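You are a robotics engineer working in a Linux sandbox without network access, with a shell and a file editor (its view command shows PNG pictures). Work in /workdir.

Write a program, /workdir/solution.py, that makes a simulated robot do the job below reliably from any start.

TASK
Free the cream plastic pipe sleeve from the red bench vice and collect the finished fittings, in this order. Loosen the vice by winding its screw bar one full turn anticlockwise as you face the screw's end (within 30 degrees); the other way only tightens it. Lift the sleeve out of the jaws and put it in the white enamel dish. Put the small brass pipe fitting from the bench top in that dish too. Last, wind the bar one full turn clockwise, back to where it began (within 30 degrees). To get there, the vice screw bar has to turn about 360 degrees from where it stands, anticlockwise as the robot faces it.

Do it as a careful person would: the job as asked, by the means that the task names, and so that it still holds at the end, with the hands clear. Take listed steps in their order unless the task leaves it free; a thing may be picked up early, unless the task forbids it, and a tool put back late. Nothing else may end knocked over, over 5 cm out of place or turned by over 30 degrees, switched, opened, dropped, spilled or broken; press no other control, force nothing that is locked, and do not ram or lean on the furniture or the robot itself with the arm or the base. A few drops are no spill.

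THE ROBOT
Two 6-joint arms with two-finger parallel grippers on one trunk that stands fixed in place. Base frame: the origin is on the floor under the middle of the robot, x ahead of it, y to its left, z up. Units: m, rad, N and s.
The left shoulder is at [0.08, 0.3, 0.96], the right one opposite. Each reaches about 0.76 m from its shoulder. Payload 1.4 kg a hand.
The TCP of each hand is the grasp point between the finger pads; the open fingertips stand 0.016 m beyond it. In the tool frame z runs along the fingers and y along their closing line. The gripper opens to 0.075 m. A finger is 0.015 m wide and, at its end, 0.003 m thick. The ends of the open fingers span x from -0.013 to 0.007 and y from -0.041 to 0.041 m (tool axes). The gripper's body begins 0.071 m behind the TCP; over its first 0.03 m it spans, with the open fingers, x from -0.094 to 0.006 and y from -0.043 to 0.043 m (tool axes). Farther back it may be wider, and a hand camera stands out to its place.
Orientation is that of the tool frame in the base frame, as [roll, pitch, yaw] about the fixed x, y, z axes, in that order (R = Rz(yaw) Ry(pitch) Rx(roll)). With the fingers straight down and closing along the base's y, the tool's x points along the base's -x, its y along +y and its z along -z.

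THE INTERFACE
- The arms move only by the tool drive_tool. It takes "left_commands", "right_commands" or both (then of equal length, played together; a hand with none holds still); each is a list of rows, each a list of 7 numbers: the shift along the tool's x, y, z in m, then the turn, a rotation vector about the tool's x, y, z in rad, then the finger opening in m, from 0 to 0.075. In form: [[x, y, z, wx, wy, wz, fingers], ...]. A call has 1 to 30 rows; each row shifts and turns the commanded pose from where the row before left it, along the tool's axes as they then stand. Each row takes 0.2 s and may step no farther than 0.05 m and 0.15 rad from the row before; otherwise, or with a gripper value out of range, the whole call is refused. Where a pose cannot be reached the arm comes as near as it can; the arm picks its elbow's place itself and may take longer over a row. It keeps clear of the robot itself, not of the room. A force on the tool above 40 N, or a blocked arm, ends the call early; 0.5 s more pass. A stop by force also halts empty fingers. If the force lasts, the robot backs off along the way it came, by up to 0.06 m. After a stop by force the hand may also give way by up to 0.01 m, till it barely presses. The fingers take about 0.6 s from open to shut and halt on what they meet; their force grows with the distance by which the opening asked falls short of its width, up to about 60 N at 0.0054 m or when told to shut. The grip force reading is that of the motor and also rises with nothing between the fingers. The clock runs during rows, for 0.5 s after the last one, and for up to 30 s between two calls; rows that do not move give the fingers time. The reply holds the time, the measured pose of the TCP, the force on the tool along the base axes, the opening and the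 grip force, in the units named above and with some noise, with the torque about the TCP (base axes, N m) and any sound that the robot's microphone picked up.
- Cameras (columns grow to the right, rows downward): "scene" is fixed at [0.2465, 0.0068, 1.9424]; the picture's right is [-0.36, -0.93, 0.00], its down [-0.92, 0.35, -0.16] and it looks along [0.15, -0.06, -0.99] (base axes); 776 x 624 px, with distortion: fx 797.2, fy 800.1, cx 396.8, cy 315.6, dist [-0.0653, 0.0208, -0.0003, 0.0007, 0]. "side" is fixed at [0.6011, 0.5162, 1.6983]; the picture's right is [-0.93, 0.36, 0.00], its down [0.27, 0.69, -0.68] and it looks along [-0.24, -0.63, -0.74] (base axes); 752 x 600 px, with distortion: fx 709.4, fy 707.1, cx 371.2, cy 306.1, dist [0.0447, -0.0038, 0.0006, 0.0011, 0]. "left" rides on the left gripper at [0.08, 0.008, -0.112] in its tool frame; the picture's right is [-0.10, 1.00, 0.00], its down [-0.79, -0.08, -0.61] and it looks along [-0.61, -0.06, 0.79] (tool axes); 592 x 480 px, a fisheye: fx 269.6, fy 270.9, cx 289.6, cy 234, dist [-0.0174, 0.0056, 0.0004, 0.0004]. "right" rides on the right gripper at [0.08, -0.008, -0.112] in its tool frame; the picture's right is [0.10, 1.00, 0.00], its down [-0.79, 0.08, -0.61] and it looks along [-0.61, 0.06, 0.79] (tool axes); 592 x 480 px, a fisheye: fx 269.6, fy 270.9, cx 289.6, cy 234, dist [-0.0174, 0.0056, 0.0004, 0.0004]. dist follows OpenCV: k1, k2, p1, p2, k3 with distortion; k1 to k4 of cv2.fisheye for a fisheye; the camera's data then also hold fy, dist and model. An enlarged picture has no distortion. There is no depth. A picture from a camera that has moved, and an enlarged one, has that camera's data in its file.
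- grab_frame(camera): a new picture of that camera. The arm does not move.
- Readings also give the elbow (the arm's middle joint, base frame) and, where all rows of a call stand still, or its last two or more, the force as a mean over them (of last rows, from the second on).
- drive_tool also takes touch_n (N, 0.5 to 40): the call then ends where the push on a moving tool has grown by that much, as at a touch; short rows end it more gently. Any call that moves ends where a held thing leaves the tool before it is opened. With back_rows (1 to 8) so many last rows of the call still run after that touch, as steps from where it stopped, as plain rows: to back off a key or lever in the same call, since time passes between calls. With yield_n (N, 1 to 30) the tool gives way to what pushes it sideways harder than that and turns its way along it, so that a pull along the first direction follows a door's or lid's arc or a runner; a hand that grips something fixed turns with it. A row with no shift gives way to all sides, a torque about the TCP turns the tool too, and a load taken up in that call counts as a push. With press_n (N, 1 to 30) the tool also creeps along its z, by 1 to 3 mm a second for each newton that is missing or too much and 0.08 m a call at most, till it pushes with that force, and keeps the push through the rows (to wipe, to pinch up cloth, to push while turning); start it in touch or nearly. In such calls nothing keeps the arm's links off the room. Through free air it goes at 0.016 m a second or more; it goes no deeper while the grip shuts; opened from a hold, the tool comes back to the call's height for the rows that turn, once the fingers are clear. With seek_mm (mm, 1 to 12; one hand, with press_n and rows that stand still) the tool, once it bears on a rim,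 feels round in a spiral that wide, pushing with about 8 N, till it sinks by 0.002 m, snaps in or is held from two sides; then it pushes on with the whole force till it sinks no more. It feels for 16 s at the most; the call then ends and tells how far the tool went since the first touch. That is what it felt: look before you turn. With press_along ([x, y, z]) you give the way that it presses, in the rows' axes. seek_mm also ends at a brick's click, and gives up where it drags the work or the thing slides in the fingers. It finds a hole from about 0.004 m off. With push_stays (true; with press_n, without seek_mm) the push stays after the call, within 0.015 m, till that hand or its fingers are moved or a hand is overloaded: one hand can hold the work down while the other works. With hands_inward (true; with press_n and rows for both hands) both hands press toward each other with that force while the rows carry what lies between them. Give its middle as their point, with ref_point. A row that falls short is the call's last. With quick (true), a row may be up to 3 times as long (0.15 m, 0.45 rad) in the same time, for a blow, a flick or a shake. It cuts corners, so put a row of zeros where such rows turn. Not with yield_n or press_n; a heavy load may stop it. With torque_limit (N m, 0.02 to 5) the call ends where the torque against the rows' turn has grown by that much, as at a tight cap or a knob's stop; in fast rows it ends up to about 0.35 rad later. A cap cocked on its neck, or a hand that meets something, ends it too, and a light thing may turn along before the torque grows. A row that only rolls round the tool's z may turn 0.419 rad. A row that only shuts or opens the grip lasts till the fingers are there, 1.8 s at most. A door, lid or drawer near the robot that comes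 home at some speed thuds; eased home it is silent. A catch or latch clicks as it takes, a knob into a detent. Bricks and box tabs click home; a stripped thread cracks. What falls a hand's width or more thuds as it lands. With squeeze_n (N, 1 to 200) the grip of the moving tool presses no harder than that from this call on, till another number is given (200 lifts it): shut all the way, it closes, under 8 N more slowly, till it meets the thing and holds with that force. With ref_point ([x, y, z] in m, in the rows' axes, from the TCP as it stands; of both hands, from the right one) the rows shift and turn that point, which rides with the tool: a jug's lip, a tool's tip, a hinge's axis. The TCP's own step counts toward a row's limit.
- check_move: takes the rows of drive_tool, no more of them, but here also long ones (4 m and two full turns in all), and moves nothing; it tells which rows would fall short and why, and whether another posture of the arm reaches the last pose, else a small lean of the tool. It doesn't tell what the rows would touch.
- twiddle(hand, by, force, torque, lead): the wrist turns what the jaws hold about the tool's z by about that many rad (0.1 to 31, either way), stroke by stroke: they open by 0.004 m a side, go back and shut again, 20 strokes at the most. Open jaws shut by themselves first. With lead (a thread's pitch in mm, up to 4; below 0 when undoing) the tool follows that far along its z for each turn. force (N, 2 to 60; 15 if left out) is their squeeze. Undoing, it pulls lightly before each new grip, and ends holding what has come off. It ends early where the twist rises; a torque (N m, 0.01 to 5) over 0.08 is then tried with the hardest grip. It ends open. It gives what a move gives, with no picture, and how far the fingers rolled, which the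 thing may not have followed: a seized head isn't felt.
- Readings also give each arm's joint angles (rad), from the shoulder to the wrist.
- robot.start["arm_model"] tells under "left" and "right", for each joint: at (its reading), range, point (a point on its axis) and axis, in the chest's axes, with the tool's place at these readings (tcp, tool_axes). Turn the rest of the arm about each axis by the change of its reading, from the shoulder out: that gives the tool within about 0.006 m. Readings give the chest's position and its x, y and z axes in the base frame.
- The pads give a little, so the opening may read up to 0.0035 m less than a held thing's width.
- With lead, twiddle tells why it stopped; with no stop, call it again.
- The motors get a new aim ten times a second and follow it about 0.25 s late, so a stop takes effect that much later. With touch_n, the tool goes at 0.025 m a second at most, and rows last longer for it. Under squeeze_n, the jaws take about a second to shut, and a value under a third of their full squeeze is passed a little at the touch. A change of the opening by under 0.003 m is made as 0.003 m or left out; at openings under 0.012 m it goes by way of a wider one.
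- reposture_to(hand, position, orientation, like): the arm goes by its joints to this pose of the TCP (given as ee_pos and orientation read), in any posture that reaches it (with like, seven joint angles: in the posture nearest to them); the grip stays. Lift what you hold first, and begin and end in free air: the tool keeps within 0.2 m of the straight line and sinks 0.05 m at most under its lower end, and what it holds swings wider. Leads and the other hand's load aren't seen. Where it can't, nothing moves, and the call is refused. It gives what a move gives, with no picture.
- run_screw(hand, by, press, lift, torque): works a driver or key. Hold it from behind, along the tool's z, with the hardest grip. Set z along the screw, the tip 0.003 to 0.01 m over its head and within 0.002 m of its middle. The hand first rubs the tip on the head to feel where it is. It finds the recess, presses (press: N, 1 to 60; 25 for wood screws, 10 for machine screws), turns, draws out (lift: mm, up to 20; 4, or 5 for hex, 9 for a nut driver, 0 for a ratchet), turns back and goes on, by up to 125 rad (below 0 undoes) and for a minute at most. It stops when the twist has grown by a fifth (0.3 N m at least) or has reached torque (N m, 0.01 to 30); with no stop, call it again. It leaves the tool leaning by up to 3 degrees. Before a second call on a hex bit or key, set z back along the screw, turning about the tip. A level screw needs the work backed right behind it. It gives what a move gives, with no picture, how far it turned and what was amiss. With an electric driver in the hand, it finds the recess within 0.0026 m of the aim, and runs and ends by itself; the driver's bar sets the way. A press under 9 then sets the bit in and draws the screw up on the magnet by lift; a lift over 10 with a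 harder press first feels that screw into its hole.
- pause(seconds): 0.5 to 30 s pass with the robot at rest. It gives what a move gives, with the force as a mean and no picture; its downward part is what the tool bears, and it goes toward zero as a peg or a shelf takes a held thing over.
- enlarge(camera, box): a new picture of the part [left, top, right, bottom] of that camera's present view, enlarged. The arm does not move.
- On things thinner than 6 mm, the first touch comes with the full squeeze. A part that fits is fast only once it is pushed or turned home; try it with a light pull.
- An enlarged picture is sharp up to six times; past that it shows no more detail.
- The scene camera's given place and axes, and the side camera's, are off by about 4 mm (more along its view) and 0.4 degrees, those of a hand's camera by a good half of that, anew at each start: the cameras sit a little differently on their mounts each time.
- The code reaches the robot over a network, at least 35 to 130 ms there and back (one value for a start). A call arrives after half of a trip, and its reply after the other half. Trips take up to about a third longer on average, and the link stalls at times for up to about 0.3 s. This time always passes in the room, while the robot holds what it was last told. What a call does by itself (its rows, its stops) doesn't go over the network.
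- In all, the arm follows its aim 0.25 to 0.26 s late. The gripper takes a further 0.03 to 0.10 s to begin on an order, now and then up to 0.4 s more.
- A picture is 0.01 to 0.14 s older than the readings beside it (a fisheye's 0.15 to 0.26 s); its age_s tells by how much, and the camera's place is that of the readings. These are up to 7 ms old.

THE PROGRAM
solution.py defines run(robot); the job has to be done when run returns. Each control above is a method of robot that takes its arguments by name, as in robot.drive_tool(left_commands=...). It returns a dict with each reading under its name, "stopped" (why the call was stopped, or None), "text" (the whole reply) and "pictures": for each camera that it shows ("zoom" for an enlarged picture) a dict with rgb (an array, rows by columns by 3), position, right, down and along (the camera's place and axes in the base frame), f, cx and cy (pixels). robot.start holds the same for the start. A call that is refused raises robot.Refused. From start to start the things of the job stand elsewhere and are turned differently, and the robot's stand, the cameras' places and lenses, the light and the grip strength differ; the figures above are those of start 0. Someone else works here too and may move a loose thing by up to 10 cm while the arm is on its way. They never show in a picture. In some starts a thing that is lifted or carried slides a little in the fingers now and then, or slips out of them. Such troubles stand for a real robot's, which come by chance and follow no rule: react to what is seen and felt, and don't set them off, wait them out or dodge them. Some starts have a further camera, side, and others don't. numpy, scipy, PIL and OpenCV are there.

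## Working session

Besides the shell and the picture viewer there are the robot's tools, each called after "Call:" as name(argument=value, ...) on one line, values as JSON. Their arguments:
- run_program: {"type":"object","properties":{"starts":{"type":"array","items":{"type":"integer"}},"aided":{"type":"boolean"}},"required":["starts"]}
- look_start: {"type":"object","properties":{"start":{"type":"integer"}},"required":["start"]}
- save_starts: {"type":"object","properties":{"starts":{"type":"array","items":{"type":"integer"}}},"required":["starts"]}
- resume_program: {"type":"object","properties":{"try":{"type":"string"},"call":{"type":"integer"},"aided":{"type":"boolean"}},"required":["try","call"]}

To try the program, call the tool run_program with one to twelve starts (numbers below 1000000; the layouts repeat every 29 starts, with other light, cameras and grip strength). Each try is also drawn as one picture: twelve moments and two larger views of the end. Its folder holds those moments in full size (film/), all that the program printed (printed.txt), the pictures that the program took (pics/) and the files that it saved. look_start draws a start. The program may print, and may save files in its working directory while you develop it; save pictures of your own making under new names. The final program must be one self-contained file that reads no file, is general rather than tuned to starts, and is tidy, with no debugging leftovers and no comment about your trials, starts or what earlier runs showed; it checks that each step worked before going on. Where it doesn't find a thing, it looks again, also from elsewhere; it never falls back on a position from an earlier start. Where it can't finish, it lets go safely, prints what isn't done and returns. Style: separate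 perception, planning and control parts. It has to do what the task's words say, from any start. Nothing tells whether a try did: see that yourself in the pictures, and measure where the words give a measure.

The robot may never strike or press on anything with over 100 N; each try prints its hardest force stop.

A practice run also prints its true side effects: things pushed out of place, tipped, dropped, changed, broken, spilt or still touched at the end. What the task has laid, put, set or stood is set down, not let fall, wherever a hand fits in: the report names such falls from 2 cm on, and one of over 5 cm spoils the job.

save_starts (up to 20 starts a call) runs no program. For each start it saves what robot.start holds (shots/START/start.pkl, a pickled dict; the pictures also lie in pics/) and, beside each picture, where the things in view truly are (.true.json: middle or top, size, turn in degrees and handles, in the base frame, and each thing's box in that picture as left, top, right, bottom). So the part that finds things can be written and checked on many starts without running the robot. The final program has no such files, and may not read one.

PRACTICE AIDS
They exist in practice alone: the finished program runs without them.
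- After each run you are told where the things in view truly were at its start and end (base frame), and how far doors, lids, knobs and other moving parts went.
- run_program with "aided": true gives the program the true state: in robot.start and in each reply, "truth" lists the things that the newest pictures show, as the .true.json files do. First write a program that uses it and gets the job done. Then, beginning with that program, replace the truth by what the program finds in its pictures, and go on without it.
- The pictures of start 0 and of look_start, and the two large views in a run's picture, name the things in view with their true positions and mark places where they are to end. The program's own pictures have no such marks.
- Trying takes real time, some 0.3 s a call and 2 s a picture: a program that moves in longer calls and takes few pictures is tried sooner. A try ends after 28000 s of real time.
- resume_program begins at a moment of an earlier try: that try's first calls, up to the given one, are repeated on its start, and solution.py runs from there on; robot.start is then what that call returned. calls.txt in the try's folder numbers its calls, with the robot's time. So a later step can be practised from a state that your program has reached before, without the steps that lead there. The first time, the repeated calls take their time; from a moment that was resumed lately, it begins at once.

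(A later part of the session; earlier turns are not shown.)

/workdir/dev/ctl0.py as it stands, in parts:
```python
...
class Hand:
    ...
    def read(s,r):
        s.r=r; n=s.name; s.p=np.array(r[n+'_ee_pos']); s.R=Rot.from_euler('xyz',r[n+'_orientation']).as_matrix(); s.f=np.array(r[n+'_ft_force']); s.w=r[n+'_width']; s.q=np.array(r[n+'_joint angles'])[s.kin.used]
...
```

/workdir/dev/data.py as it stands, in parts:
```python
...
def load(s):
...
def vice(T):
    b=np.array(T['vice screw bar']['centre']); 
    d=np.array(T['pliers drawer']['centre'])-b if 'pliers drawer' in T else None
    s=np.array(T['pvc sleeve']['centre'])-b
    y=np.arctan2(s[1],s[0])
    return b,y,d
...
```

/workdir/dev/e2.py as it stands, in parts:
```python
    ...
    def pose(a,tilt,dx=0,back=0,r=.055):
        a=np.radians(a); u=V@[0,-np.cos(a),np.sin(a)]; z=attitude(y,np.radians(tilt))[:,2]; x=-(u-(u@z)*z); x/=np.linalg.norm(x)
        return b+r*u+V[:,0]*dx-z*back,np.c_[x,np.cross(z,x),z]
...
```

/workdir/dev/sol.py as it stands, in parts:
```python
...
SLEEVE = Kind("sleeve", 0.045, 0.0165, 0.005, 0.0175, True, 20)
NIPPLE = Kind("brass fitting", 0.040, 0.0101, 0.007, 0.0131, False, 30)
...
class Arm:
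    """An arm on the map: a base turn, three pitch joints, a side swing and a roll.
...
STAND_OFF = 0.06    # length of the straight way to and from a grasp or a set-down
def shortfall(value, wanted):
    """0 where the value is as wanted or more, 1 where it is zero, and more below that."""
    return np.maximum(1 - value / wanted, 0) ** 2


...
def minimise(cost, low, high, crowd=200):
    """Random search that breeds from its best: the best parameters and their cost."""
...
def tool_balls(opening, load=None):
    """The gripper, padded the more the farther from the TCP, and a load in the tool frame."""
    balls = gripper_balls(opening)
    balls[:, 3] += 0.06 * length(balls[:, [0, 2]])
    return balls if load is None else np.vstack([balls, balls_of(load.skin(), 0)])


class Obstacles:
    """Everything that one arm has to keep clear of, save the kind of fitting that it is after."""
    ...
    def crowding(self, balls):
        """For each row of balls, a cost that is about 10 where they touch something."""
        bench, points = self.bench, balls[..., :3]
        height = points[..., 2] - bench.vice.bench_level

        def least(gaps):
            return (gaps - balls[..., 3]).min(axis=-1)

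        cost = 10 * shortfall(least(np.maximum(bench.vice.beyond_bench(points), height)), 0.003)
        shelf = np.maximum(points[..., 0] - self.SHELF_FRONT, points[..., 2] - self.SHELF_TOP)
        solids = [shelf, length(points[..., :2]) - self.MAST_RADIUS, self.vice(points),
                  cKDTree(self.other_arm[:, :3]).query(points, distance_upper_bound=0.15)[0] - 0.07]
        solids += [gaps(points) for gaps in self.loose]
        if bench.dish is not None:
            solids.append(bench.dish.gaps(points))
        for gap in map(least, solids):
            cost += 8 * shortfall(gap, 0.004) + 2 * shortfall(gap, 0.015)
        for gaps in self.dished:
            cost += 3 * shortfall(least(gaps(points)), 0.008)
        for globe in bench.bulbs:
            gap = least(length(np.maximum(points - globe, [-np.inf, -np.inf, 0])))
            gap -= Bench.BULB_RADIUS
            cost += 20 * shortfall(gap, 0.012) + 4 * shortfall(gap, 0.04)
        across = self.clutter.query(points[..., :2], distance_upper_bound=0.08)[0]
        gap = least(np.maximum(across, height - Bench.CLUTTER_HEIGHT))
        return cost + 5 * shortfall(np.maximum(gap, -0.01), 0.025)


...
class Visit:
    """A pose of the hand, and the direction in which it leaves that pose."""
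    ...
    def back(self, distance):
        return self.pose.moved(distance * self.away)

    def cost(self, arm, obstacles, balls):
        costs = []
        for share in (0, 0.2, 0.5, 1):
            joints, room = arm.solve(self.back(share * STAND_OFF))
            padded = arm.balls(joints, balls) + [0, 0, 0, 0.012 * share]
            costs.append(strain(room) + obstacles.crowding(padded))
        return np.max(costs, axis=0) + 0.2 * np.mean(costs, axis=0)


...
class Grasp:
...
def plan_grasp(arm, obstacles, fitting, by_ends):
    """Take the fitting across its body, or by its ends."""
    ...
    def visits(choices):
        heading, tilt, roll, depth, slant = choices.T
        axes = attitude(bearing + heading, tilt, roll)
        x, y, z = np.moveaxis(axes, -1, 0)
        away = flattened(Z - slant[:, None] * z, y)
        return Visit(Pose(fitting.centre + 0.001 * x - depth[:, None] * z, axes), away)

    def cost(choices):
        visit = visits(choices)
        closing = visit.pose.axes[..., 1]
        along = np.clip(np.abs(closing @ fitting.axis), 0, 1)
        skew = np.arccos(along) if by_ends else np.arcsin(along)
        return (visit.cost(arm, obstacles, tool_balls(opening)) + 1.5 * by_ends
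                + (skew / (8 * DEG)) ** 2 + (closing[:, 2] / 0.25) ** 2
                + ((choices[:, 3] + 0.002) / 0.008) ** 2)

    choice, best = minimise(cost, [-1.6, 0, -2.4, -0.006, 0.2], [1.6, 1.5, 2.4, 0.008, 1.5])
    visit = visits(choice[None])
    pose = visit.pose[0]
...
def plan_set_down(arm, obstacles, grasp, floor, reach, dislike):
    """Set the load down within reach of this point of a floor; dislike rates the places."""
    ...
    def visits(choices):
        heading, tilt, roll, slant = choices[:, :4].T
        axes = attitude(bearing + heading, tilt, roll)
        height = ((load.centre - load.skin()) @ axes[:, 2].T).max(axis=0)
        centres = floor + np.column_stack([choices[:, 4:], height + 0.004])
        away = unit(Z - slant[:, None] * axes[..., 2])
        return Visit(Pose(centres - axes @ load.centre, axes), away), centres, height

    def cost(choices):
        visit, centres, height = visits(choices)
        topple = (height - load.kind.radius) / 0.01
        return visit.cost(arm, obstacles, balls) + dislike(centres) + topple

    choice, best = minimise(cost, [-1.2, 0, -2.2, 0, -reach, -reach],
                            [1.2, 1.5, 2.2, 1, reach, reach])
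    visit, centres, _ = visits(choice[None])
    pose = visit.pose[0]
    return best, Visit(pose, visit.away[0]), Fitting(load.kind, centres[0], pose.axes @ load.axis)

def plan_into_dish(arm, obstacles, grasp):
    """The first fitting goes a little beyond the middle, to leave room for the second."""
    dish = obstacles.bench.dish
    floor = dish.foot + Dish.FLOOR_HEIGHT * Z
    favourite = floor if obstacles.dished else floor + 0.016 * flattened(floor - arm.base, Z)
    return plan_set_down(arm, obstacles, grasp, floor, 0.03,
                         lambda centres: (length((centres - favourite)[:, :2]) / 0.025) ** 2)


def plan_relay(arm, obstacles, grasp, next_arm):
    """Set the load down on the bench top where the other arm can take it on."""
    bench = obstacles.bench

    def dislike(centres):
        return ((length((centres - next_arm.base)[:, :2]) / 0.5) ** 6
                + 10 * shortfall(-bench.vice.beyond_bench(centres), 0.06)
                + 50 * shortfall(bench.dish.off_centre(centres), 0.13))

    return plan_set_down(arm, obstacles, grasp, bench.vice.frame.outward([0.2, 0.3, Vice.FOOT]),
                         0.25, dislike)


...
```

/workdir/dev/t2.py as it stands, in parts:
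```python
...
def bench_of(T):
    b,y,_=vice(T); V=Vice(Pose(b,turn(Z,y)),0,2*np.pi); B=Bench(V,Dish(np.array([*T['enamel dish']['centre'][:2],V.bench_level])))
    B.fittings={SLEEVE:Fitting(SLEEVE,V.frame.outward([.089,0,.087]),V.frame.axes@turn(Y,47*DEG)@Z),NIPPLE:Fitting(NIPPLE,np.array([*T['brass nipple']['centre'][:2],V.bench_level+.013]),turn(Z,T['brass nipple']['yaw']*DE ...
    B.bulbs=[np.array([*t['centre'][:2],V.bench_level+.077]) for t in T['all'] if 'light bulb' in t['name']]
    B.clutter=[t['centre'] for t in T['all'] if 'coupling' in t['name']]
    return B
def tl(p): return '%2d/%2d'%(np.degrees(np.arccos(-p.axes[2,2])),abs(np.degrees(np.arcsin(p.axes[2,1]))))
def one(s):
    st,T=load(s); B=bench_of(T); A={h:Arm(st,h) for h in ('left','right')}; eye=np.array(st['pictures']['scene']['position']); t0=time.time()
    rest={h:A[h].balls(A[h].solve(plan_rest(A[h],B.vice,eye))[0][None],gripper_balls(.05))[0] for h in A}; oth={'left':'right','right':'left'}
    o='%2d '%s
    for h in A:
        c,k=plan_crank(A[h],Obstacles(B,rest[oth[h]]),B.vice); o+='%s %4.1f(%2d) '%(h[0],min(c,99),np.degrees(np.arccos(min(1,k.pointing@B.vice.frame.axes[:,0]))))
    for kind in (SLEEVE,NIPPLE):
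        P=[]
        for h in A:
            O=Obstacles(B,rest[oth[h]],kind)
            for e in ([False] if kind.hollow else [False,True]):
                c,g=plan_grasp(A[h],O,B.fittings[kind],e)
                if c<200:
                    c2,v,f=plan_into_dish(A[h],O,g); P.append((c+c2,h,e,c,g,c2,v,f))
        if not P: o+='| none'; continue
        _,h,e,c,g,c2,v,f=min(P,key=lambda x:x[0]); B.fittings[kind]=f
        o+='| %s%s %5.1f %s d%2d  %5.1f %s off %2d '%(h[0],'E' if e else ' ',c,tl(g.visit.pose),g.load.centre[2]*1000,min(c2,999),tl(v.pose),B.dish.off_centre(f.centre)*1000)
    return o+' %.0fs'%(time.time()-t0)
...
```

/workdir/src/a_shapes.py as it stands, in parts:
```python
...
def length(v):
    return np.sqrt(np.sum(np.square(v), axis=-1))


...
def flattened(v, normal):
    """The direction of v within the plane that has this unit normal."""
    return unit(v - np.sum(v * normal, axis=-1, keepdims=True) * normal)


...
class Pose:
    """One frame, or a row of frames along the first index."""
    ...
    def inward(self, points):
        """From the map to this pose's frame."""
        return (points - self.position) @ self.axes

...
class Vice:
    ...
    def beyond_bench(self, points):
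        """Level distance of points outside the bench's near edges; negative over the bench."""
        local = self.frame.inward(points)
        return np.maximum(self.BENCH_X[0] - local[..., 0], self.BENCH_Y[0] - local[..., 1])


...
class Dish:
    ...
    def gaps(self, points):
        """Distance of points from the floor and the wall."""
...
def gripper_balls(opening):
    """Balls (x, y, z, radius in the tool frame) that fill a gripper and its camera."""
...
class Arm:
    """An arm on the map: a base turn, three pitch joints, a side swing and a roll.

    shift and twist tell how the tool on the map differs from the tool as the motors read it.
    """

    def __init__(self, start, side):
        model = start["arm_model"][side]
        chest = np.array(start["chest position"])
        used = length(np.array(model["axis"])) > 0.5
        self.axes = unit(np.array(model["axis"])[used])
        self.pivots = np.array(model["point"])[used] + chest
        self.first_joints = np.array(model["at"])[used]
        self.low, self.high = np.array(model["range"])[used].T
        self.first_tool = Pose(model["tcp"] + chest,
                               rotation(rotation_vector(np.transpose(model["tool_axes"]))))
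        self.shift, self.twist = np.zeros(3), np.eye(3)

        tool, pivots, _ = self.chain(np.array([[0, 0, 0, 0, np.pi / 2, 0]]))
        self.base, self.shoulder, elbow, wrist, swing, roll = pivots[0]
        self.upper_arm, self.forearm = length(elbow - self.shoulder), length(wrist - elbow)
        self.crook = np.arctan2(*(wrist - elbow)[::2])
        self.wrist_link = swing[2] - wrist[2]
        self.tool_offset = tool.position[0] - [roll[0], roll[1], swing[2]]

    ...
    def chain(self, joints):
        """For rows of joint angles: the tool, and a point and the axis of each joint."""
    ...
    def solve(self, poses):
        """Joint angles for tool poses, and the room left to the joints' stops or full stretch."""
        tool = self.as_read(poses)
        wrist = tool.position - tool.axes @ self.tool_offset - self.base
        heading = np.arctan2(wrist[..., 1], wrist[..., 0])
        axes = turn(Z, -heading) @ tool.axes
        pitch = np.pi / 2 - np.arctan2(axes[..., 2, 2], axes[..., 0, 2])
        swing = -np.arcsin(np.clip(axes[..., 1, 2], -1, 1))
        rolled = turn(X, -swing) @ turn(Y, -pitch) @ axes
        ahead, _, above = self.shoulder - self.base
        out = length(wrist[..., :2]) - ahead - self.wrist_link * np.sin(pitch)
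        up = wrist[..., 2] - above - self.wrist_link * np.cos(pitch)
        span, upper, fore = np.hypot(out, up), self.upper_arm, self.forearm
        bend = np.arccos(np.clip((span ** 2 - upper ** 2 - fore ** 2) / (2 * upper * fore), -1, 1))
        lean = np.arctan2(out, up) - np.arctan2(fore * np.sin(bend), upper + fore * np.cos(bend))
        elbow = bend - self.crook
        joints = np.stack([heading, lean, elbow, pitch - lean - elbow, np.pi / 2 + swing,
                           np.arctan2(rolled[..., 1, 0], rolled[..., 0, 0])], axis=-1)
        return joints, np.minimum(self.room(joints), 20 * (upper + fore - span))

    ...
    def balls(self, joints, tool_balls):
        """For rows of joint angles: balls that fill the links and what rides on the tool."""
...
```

View /workdir/v/a.png

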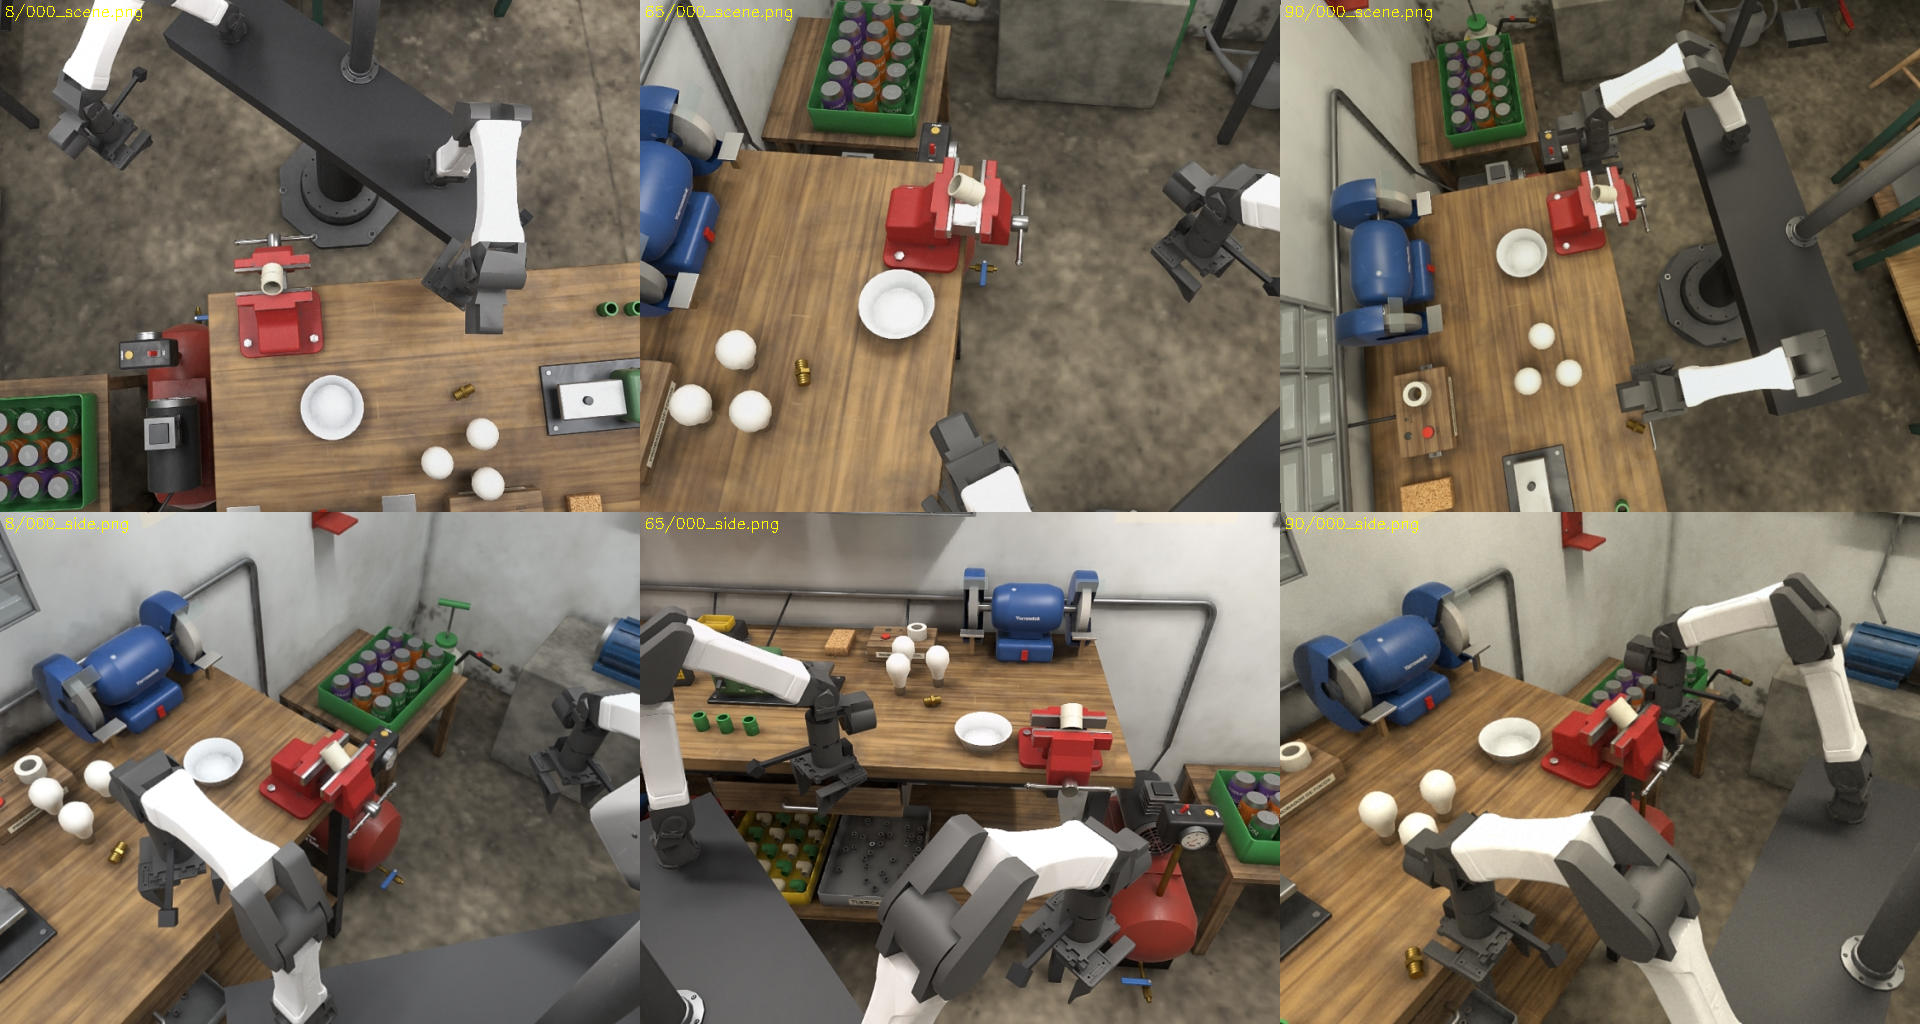

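```bash
cd /workdir/dev && cat > q.py <<'E'
from t2 import *
def brk(A,O,v,tb):
    B=O.bench
    for sh in (0,.2,.5,1):
        j,room=A.solve(v.back(sh*STAND_OFF)); b=A.balls(j[None],tb)[0]; p=b[:,:3]; h=p[:,2]-B.vice.bench_level
        def m(g): g=g-b[:,3]; return '%.0f#%d'%(g.min()*1000,g.argmin()-15)
        print('   room %.2f'%room,j.round(2),'bench',m(np.maximum(B.vice.beyond_bench(p),h)),'vice',m(O.vice(p)),'dish',m(B.dish.gaps(p)),'crowd %.1f'%O.crowding(b[None])[0],'cam',B.vice.frame.inward(p[15+49]))
if __name__=='__main__':
  for s,h in ((8,'left'),(65,'right')):
    st,T=load(s); B=bench_of(T); A=Arm(st,h); print(s,B.vice.frame.inward(B.fittings[NIPPLE].centre),B.vice.frame.inward(B.dish.foot),length((B.dish.foot-A.base)[:2]),len(gripper_balls(0)))
    for kind in (SLEEVE,NIPPLE):
        O=Obstacles(B,np.array([[0,0,5,.04]]),kind); c,g=plan_grasp(A,O,B.fittings[kind],False); print(kind.name,c,tl(g.visit.pose)); brk(A,O,g.visit,tool_balls(g.opening))
        c,v,f=plan_into_dish(A,O,g); print(' down',c,tl(v.pose)); brk(A,O,v,tool_balls(g.width+.012,g.load))
E
python3 q.py
```

```text
8 [ 0.329  0.358 -0.033] [ 0.338  0.093 -0.046] 0.5597183577478946 51
sleeve 0.0002762213838595469 64/ 0
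   room 0.48 [-0.58  0.3   1.51  0.81  0.51 -0.99] bench 80#50 vice 75#12 dish 90#1 crowd 0.0 cam [0.227 0.328 0.058]
   room 0.47 [-0.59  0.3   1.47  0.87  0.51 -1.  ] bench 92#50 vice 76#4 dish 101#1 crowd 0.0 cam [0.227 0.331 0.07 ]
   room 0.47 [-0.6   0.31  1.39  0.96  0.5  -1.02] bench 109#50 vice 77#0 dish 119#1 crowd 0.0 cam [0.226 0.335 0.087]
   room 0.42 [-0.62  0.34  1.23  1.12  0.49 -1.06] bench 138#50 vice 95#0 dish 148#1 crowd 0.0 cam [0.225 0.343 0.116]
 down 31.294127201042272 54/26
   room 0.55 [-0.04  0.91  0.9   0.66  0.85 -0.11] bench 6#1 vice -2#47 dish 45#36 crowd 22.4 cam [0.188 0.069 0.001]
   room 0.47 [-0.04  0.92  0.85  0.71  0.85 -0.11] bench 18#1 vice -0#48 dish 51#36 crowd 10.7 cam [0.188 0.069 0.013]
   room 0.34 [-0.04  0.93  0.76  0.79  0.85 -0.11] bench 36#1 vice 3#55 dish 58#50 crowd 1.4 cam [0.188 0.069 0.031]
   room 0.10 [-0.04  0.99  0.52  0.97  0.85 -0.11] bench 66#1 vice 10#50 dish 74#50 crowd 0.2 cam [0.188 0.069 0.061]
brass fitting 9.913669768759419e-05 62/ 0
   room 0.47 [0.95 0.65 1.44 0.78 2.64 1.26] bench 138#3 vice 36#19 dish 354#3 crowd 0.0 cam [-0.206 -0.072 -0.056]
   room 0.46 [0.97 0.64 1.41 0.85 2.64 1.29] bench 146#3 vice 42#13 dish 359#3 crowd 0.0 cam [-0.214 -0.07  -0.046]
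   room 0.46 [0.99 0.63 1.36 0.95 2.65 1.34] bench 156#3 vice 49#13 dish 367#3 crowd 0.0 cam [-0.224 -0.067 -0.032]
   room 0.41 [1.03 0.64 1.25 1.13 2.66 1.43] bench 174#3 vice 61#3 dish 383#3 crowd 0.0 cam [-0.242 -0.063 -0.008]
 down 36.12098327835507 37/ 1
   room 0.26 [ 0.1   0.96  0.69  0.92  1.22 -0.46] bench 7#1 vice -3#26 dish 53#50 crowd 29.9 cam [0.191 0.06  0.02 ]
   room 0.23 [ 0.09  0.96  0.66  0.96  1.21 -0.47] bench 19#1 vice -0#26 dish 58#50 crowd 10.6 cam [0.19  0.064 0.031]
   room 0.16 [ 0.09  0.95  0.59  1.03  1.21 -0.47] bench 36#1 vice 3#71 dish 68#50 crowd 1.3 cam [0.189 0.069 0.048]
   room 0.03 [ 0.08  1.    0.38  1.2   1.21 -0.48] bench 65#1 vice 11#83 dish 88#50 crowd 0.1 cam [0.188 0.078 0.077]
65 [ 0.325  0.286 -0.033] [ 0.191  0.162 -0.046] 0.7645229950760146 51
sleeve 2.0596018571613266 78/ 0
   room 0.21 [ 0.3   1.03  0.64  0.12  1.14 -0.11] bench 115#47 vice 4#15 dish 127#1 crowd 1.1 cam [-0.047  0.001  0.027]
   room 0.28 [ 0.29  0.97  0.71  0.11  1.13 -0.11] bench 123#47 vice 11#4 dish 136#1 crowd 0.1 cam [-0.055  0.002  0.036]
   room 0.38 [ 0.28  0.9   0.79  0.1   1.12 -0.11] bench 135#47 vice 21#1 dish 150#1 crowd 0.0 cam [-0.067  0.003  0.049]
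   room 0.52 [ 0.26  0.8   0.88  0.11  1.11 -0.12] bench 156#47 vice 43#1 dish 175#1 crowd 0.0 cam [-0.087  0.005  0.071]
 down 17.537007951904908 76/ 4
   room 0.07 [ 0.63  1.3   0.47  0.03  1.57 -0.07] bench 9#60 vice 30#26 dish -1#21 crowd 13.2 cam [ 0.041  0.163 -0.065]
   room 0.18 [ 0.63  1.21  0.61 -0.02  1.57 -0.07] bench 19#60 vice 34#14 dish 4#21 crowd 1.0 cam [ 0.034  0.165 -0.055]
   room 0.33 [ 0.63  1.11  0.75 -0.06  1.57 -0.07] bench 33#60 vice 40#0 dish 11#57 crowd 0.1 cam [ 0.024  0.167 -0.041]
   room 0.56 [ 0.63  0.98  0.9  -0.08  1.57 -0.07] bench 57#60 vice 45#45 dish 21#60 crowd 0.0 cam [ 0.007  0.17  -0.017]
brass fitting 16534.48994666812 85/85
   room -1.96 [ 0.81  1.6   0.24 -0.2   1.81  1.55] bench -33#26 vice 49#44 dish 9#33 crowd 1470.0 cam [ 0.127  0.401 -0.032]
   room -1.73 [ 0.81  1.6   0.24 -0.2   1.81  1.55] bench -33#26 vice 51#44 dish 10#33 crowd 1437.9 cam [ 0.127  0.404 -0.032]
   room -1.38 [ 0.81  1.6   0.24 -0.2   1.82  1.55] bench -32#26 vice 42#43 dish 12#33 crowd 1387.9 cam [ 0.127  0.407 -0.031]
   room -0.79 [ 0.82  1.6   0.24 -0.2   1.83  1.55] bench -31#26 vice 48#43 dish 17#33 crowd 1299.8 cam [ 0.127  0.413 -0.03 ]
 down 43.54619468308414 80/ 1
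   room 0.86 [ 0.58  1.04  1.06 -0.35  1.35 -0.01] bench 9#72 vice 38#26 dish -3#9 crowd 30.6 cam [ 0.011  0.159 -0.079]
   room 0.86 [ 0.58  1.01  1.06 -0.33  1.35 -0.01] bench 21#72 vice 38#26 dish -1#71 crowd 16.9 cam [ 0.009  0.159 -0.067]
   room 0.85 [ 0.58  0.98  1.06 -0.29  1.35 -0.01] bench 39#72 vice 39#40 dish 5#74 crowd 0.8 cam [ 0.006  0.159 -0.049]
   room 0.80 [ 0.58  0.93  1.03 -0.21  1.35 -0.01] bench 68#47 vice 39#40 dish 31#72 crowd 0.0 cam [ 0.002  0.159 -0.02 ]
```

```bash
cd /workdir/src && python3 - <<'E'
s=open('a_shapes.py').read()
s=s.replace('''        tool, pivots, _ = self.chain(np.array([[0, 0, 0, 0, np.pi / 2, 0]]))
''','''        tool, pivots, axes = self.chain(np.array([[0, 0, 0, 0, np.pi / 2, 0]]))
        self.senses = np.sign(np.sum(axes[0] * [Z, Y, Y, Y, X, Z], axis=1))
''')
s=s.replace("rolled[..., 0, 0])], axis=-1)\n","rolled[..., 0, 0])], axis=-1) * self.senses\n")
open('a_shapes.py','w').write(s)
s=open('d_plan.py').read()
s=s.replace('''        heading, tilt, roll, depth, slant = choices.T
''','''        heading, tilt, roll, slant, depth, off_middle = choices.T
''')
s=s.replace('''        away = flattened(Z - slant[:, None] * z, y)
        return Visit(Pose(fitting.centre + 0.001 * x - depth[:, None] * z, axes), away)
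''','''        held = fitting.centre + np.outer(off_middle, fitting.axis)
        return Visit(Pose(held + 0.001 * x - depth[:, None] * z, axes),
                     flattened(Z - slant[:, None] * z, y))
''')
s=s.replace('''                + ((choices[:, 3] + 0.002) / 0.008) ** 2)

    choice, best = minimise(cost, [-1.6, 0, -2.4, -0.006, 0.2], [1.6, 1.5, 2.4, 0.008, 1.5])
''','''                + ((choices[:, 4] + 0.002) / 0.008) ** 2 + (choices[:, 5] / 0.006) ** 2)

    aside = 0 if by_ends else 0.35 * kind.span
    choice, best = minimise(cost, [-1.6, 0, -2.4, 0.2, -0.006, -aside],
                            [1.6, 1.5, 2.4, 1.5, 0.009, aside])
''')
s=s.replace('''        return np.max(costs, axis=0) + 0.2 * np.mean(costs, axis=0)
''','''        flatness = (1 + self.pose.axes[..., 2, 2]) ** 2
        return np.max(costs, axis=0) + 0.2 * np.mean(costs, axis=0) + 4 * flatness
''')
s=s.replace('''        solids = [shelf, length(points[..., :2]) - self.MAST_RADIUS, self.vice(points),
''','''        drawers = np.maximum(beyond - 0.08, height + 0.09)
        solids = [shelf, drawers, length(points[..., :2]) - self.MAST_RADIUS, self.vice(points),
''')
s=s.replace('''        height = points[..., 2] - bench.vice.bench_level

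''','''        beyond, height = bench.vice.beyond_bench(points), points[..., 2] - bench.vice.bench_level

''')
s=s.replace("np.maximum(bench.vice.beyond_bench(points), height)","np.maximum(beyond, height)")
open('d_plan.py','w').write(s)
E
cd ../dev && cat ../src/a_shapes.py ../src/b_see.py ../src/d_plan.py > sol.py; export OMP_NUM_THREADS=1 OPENBLAS_NUM_THREADS=1; python3 -c "
from t2 import *
st,T=load(8)
for h in ('left','right'):
    A=Arm(st,h); q=np.random.uniform([-1,0,.6,-1,.5,-2],[1,1,2,1,2.5,2],(100,6)); print(A.senses,A.low,A.high,np.abs(A.solve(A.chain(q)[0])[0]-q).max())
print({k:v for k,v in load(48)[1]['pliers drawer'].items()}, vice(load(48)[1]))
"; time python3 t2.py 0 1 7 8 20 25 2 3 22 24 35 36 46 48 51 56 65 80 82 90 93
```

```text
[-1.  1.  1.  1. -1. -1.] [-2.583 -1.536  0.035 -1.536  0.035 -2.059] [3.019 2.059 3.054 1.536 3.107 2.059] 3.1417347509974047
[1. 1. 1. 1. 1. 1.] [-2.583 -1.536  0.035 -1.536  0.035 -2.059] [3.019 2.059 3.054 1.536 3.107 2.059] 0.000850863627873788
{'name': 'pliers drawer', 'centre': [0.754, 0.349, 0.743], 'handles': [[0.524, 0.33, 0.768]], 'moves': 'slides', 'axis': [-1.0, -0.08, 0.0], 'now': 0.0, 'shut_open': [0.0, 0.3], 'box': [142, 276, 347, 330]} (array([ 0.489, -0.225,  0.937]), np.float64(0.08673833867598521), array([ 0.265,  0.574, -0.194]))
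 0 l 99.0(11) r  2.2(24) | r    0.6 33/ 0 d 1    2.0 31/23 off 15 | r    5.1 81/ 0 d 4    3.4 32/ 9 off 27  6s
 1 l 99.0(12) r  2.4(27) | r    0.5 34/ 0 d 0    2.3 34/11 off 15 | r    6.1 82/ 0 d10    3.5 33/13 off 28  7s
 7 l 99.0( 6) r  2.0(21) | r    0.5 36/ 0 d 0    2.4 42/27 off 16 | none 4s
 8 l 99.0(11) r  0.1( 5) | l  141.1 85/ 3 d-8  745.3 75/ 2 off 18 | lE 174.6 85/ 7 d 8  868.4 74/17 off  3  6s
20 l 99.0(12) r  1.7(21) | r    0.5 34/ 0 d 0    3.3 59/20 off  8 | none 4s
25 l 99.0(12) r  2.1(23) | r    0.5 35/ 0 d 0    3.0 56/25 off 13 | r   66.8 85/ 1 d19    4.2 44/40 off 29  6s
 2 l 99.0( 0) r  0.3( 8) | r    0.9 47/ 1 d 0    5.3 69/ 1 off  5 | l  180.8 85/38 d 6  212.8 85/64 off 30  4s
 3 l 99.0( 6) r  2.1(23) | r    0.5 35/ 0 d 0    2.6 48/30 off 13 | rE   4.8 67/ 0 d 8   21.7 45/16 off 20  7s
22 l 99.0(36) r  1.9(21) | r    0.5 35/ 0 d 0    2.6 49/30 off 12 | r    3.6 80/ 0 d 1    4.2 42/ 7 off 29  6s
24 l 99.0( 5) r  1.3(14) | r    0.5 35/ 0 d 0    3.0 57/ 5 off 13 | l  197.9 84/45 d-2  700.6 81/56 off 42  3s
35 l 99.0(23) r  0.2( 8) | r    0.7 44/ 0 d 0    3.1 58/ 7 off 12 | none 3s
36 l 99.0( 6) r  2.1(24) | r    0.6 34/ 0 d 1    2.0 31/22 off 14 | none 3s
46 l 99.0(18) r  1.1(15) | r    0.5 36/ 0 d 0    2.4 44/27 off 15 | r  111.5 84/18 d22    3.2 41/10 off 23  4s
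48 l 99.0(12) r  0.5(12) | r    0.6 37/ 0 d 0    2.8 51/ 7 off 14 | none 3s
51 l 99.0(12) r  0.0( 3) | l  146.5 85/ 5 d-3  694.2 81/56 off 41 | lE 141.1 85/ 1 d 1  701.5 79/51 off 41  5s
56 l 99.0( 6) r  0.4( 9) | r    0.6 42/ 0 d 0    3.2 60/ 6 off 11 | r   85.0 85/ 2 d16    7.4 49/13 off 33  5s
65 l 99.0(35) r  0.0( 2) | r    4.8 77/ 2 d 4   15.3 72/ 0 off 19 | none 3s
80 l 99.0( 6) r  2.2(24) | r    0.5 34/ 0 d 0    3.0 55/27 off 12 | r   18.0 83/ 1 d10    4.3 48/12 off 27  6s
82 l 99.0(18) r  0.1( 6) | r    2.1 64/ 0 d 1   33.9 77/ 0 off 24 | lE 147.3 85/ 2 d 0  162.1 85/58 off 33  5s
90 l 99.0(12) r  2.0(23) | r    0.5 35/ 0 d 0    3.1 53/29 off 13 | lE 147.4 85/ 0 d 4  999.0 80/53 off 38  5s
93 l 99.0(11) r  0.2( 8) | r    1.2 53/ 0 d 0    4.9 70/ 0 off  3 | none 3s
real	0m49.454s
user	1m35.602s
sys	0m0.717s
```

```bash
cd /workdir/src && python3 - <<'E'
s=open('a_shapes.py').read()
s=s.replace('''        joints = np.stack([heading, lean, elbow, pitch - lean - elbow, np.pi / 2 + swing,
                           np.arctan2(rolled[..., 1, 0], rolled[..., 0, 0])], axis=-1) * self.senses
''','''        roll = np.arctan2(rolled[..., 1, 0], rolled[..., 0, 0])
        angles = np.stack([heading, lean, elbow, pitch - lean - elbow, swing, roll], axis=-1)
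        joints = self.UPRIGHT + self.senses * angles
''')
s=s.replace("self.chain(np.array([[0, 0, 0, 0, np.pi / 2, 0]]))","self.chain(self.UPRIGHT[None])")
s=s.replace('''as the motors read it.
    """
''','''as the motors read it.
    """
    UPRIGHT = np.array([0, 0, 0, 0, np.pi / 2, 0])
''')
open('a_shapes.py','w').write(s)
s=open('d_plan.py').read()
s=s.replace("drawers = np.maximum(beyond - 0.08, height + 0.09)","handles = np.maximum(beyond - 0.025, height + 0.1)").replace("[shelf, drawers,","[shelf, handles,")
open('d_plan.py','w').write(s)
E
cd ../dev && cat ../src/a_shapes.py ../src/b_see.py ../src/d_plan.py > sol.py; export OMP_NUM_THREADS=1 OPENBLAS_NUM_THREADS=1; time python3 t2.py 0 1 7 8 20 25 2 3 22 24 35 36 46 48 51 56 65 80 82 90 93
```

```text
 0 l 99.0( 0) r  2.2(24) | r    0.6 33/ 0 d 1    2.0 31/23 off 15 | l    3.3 55/ 0 d10    3.4 32/27 off 30  8s
 1 l 99.0( 3) r  2.4(27) | r    0.5 34/ 0 d 0    2.3 34/11 off 15 | lE   3.4 30/ 0 d 8    5.3 32/ 9 off 22  8s
 7 l 99.0( 6) r  2.0(21) | r    0.5 36/ 0 d 0    2.4 42/27 off 16 | lE   7.0 50/ 0 d 8    3.6 35/ 1 off 20  7s
 8 l 99.0(30) r  0.1( 5) | l    0.9 43/ 2 d 0    1.9 31/17 off 14 | lE   4.0 49/ 0 d 8    2.5 27/ 6 off 21  7s
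20 l 99.0( 0) r  1.7(21) | r    0.5 34/ 0 d 0    3.3 59/20 off  8 | l    9.7 50/ 0 d10   14.7 44/ 9 off 21  6s
25 l 99.0( 3) r  2.1(23) | r    0.5 35/ 0 d 0    3.0 56/25 off 13 | l    2.6  5/ 5 d 8    6.4 49/11 off 24  7s
 2 l  1.3(11) r  0.3( 8) | r    0.9 47/ 1 d 0    5.3 69/ 1 off  5 | l    2.5 47/ 0 d 9   24.4 59/ 6 off 18  5s
 3 l 99.0(17) r  2.1(23) | r    0.5 35/ 0 d 0    2.6 48/30 off 13 | rE   4.8 83/ 0 d 0   25.8 49/ 2 off 14  8s
22 l 99.0(36) r  1.9(21) | r    0.5 35/ 0 d 0    2.6 49/30 off 12 | r    3.5 83/ 0 d 0    9.0 45/14 off 26  7s
24 l 13.0( 5) r  1.3(14) | r    0.5 35/ 0 d 0    3.0 57/ 5 off 13 | lE   3.8 47/ 0 d 9   24.2 63/ 1 off  2  5s
35 l 99.0(36) r  0.2( 8) | r    0.7 44/ 0 d 0    3.1 58/ 7 off 12 | lE   4.0 50/ 0 d 8   54.9 45/45 off 40  6s
36 l 99.0(18) r  2.1(24) | r    0.6 34/ 0 d 1    2.0 31/22 off 14 | l   38.5 51/ 4 d17    4.4 31/30 off 23  6s
46 l 19.6(36) r  1.1(15) | r    0.5 36/ 0 d 0    2.4 44/27 off 15 | l    2.2 41/ 0 d 8   23.9 58/14 off 25  6s
48 l  6.0(30) r  0.5(12) | r    0.6 37/ 0 d 0    2.8 51/ 7 off 14 | l   26.9 51/ 6 d19   17.2 54/43 off 40  6s
51 l  2.5(18) r  0.0( 3) | l    1.4 48/ 5 d 1    1.7 27/12 off 14 | lE   3.0  0/ 0 d 6    7.3 33/ 0 off 23  6s
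56 l  2.5(18) r  0.4( 9) | r    0.6 42/ 0 d 0    3.2 60/ 6 off 11 | lE   3.5 34/ 0 d 8   17.4 57/ 1 off  1  7s
65 l 99.0(35) r  0.0( 2) | r    4.8 77/ 2 d 4   15.3 72/ 0 off 19 | lE  10.2 50/ 0 d 8    5.1 53/ 7 off 24  6s
80 l 99.0(17) r  2.2(24) | r    0.5 34/ 0 d 0    3.0 55/27 off 12 | l    1.8 28/ 0 d 8   12.9 53/ 8 off 18  8s
82 l  6.0(30) r  0.1( 6) | l    6.6 68/16 d 8    1.5 37/23 off 12 | lE   3.1 17/ 0 d 7    4.0 33/ 6 off 21  7s
90 l 99.0( 3) r  2.0(23) | r    0.5 35/ 0 d 0    3.1 53/29 off 13 | l    1.7 19/ 0 d 7   46.4 56/ 0 off 33  7s
93 l  8.6(36) r  0.2( 8) | r    1.2 53/ 0 d 0    4.9 70/ 0 off  3 | lE   4.3 57/ 0 d 8   56.3 71/12 off 42  5s
real	1m9.968s
user	2m16.640s
sys	0m1.044s
```

```bash
cd /workdir/src && python3 - <<'E'
s=open('d_plan.py').read()
s=s.replace('''        centres = floor + np.column_stack([choices[:, 4:], height + 0.004])
''','''        centres = floor + choices[:, 4:] + np.outer(height, Z)
''')
s=s.replace('''        topple = (height - load.kind.radius) / 0.01
        return visit.cost(arm, obstacles, balls) + dislike(centres) + topple

    choice, best = minimise(cost, [-1.2, 0, -2.2, 0, -reach, -reach],
                            [1.2, 1.5, 2.2, 1, reach, reach])
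    visit, centres, _ = visits(choice[None])
''','''        fall = centres[:, 2] - floor[2] - load.kind.radius
        return visit.cost(arm, obstacles, balls) + dislike(centres) + (fall / 0.008) ** 2

    choice, best = minimise(cost, [-1.2, 0, -2.2, 0, -reach, -reach, 0.003],
                            [1.2, 1.5, 2.2, 1, reach, reach, 0.018])
    visit, centres = visits(choice[None])
''')
s=s.replace("away), centres, height\n","away), centres\n").replace("visit, centres, height = visits(choices)","visit, centres = visits(choices)")
s=s.replace("cost += 3 * shortfall(least(gaps(points)), 0.008)","cost += 2 * shortfall(least(gaps(points)), 0.008)")
a=s.index('def plan_into_dish'); b=s.index('def plan_relay')
s=s[:a]+'''def plan_into_dish(arm, obstacles, grasp, next_arm):
    """A fitting goes beyond the middle as seen from the arm, if any, that brings the next."""
    floor = obstacles.bench.dish.foot + Dish.FLOOR_HEIGHT * Z
    favourite, leeway = floor, 0.025
    if next_arm is not None:
        favourite, leeway = floor + 0.02 * flattened(floor - next_arm.base, Z), 0.008
    return plan_set_down(arm, obstacles, grasp, floor, 0.03,
                         lambda centres: (length((centres - favourite)[:, :2]) / leeway) ** 2)


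'''+s[b:]
open('d_plan.py','w').write(s)
E
cd ../dev && cat ../src/a_shapes.py ../src/b_see.py ../src/d_plan.py > sol.py; sed -i "s/plan_into_dish(A\[h\],O,g)/plan_into_dish(A[h],O,g,A['left'] if kind.hollow else None)/; s/off %2d '/off %2d fall %2d '/; s/B.dish.off_centre(f.centre)\*1000)/B.dish.off_centre(f.centre)*1000,1000*(f.centre[2]-B.dish.foot[2]-.005-kind.radius))/" t2.py; export OMP_NUM_THREADS=1 OPENBLAS_NUM_THREADS=1; time python3 t2.py 0 20 2 3 24 35 46 48 56 65 80 82 90 93
```

```text
 0 l 99.0( 0) r  2.2(24) | r    0.6 33/ 0 d 1    3.4 31/23 off 20 fall 11 | l    3.3 55/ 0 d10    5.4 37/34 off 32 fall 10  8s
20 l 99.0( 0) r  1.7(21) | l    2.8 66/ 3 d 2    3.7 54/24 off 19 fall 10 | l    9.7 50/ 0 d10    6.4 48/16 off 26 fall 13  6s
 2 l  1.3(11) r  0.3( 8) | r    0.9 47/ 1 d 0    8.7 75/ 3 off 17 fall 17 | l    2.5 47/ 0 d 9    6.9 55/ 8 off 25 fall 14  4s
 3 l 99.0(17) r  2.1(23) | r    0.5 35/ 0 d 0    4.5 48/29 off 18 fall 13 | rE   4.8 83/ 0 d 0    8.0 51/ 7 off 24 fall 16  7s
24 l 13.0( 5) r  1.3(14) | r    0.5 35/ 0 d 0    5.3 57/ 5 off 18 fall 13 | lE   3.8 47/ 0 d 9    7.2 58/ 5 off 20 fall 15  5s
35 l 99.0(36) r  0.2( 8) | r    0.7 44/ 0 d 0    5.3 60/ 8 off 18 fall 13 | lE   4.0 50/ 0 d 8    8.8 62/ 4 off 21 fall 17  5s
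46 l 19.6(36) r  1.1(15) | r    0.5 36/ 0 d 0    4.3 45/28 off 20 fall 12 | l    2.2 41/ 0 d 8    8.3 58/ 8 off 25 fall 14  5s
48 l  6.0(30) r  0.5(12) | r    0.6 37/ 0 d 0    5.0 55/ 7 off 19 fall 13 | l   26.9 51/ 6 d19    9.3 44/44 off 17 fall 20  5s
56 l  2.5(18) r  0.4( 9) | r    0.6 42/ 0 d 0    5.4 63/ 6 off 18 fall 13 | lE   3.5 34/ 0 d 8    6.3 54/ 1 off 19 fall 15  6s
65 l 99.0(35) r  0.0( 2) | r    4.8 77/ 2 d 4   15.6 82/ 1 off 17 fall 22 | lE  10.2 50/ 0 d 8    3.0 43/ 6 off 14 fall  6  5s
80 l 99.0(17) r  2.2(24) | r    0.5 34/ 0 d 0    5.1 58/ 7 off 17 fall 13 | l    1.8 28/ 0 d 8    7.8 53/ 0 off 27 fall 15  7s
82 l  6.0(30) r  0.1( 6) | l    6.6 68/16 d 8    2.1 38/25 off 19 fall  6 | lE   3.1 17/ 0 d 7    2.2 33/ 5 off 18 fall  5  5s
90 l 99.0( 3) r  2.0(23) | r    0.5 35/ 0 d 0    6.2 52/31 off 20 fall 16 | l    1.7 19/ 0 d 7   10.4 59/ 0 off 29 fall 19  5s
93 l  8.6(36) r  0.2( 8) | r    1.2 53/ 0 d 0   10.7 74/ 1 off 13 fall 20 | lE   4.3 57/ 0 d 8   14.0 66/ 4 off 22 fall 17  4s
real	0m38.763s
user	1m15.221s
sys	0m0.674s
```

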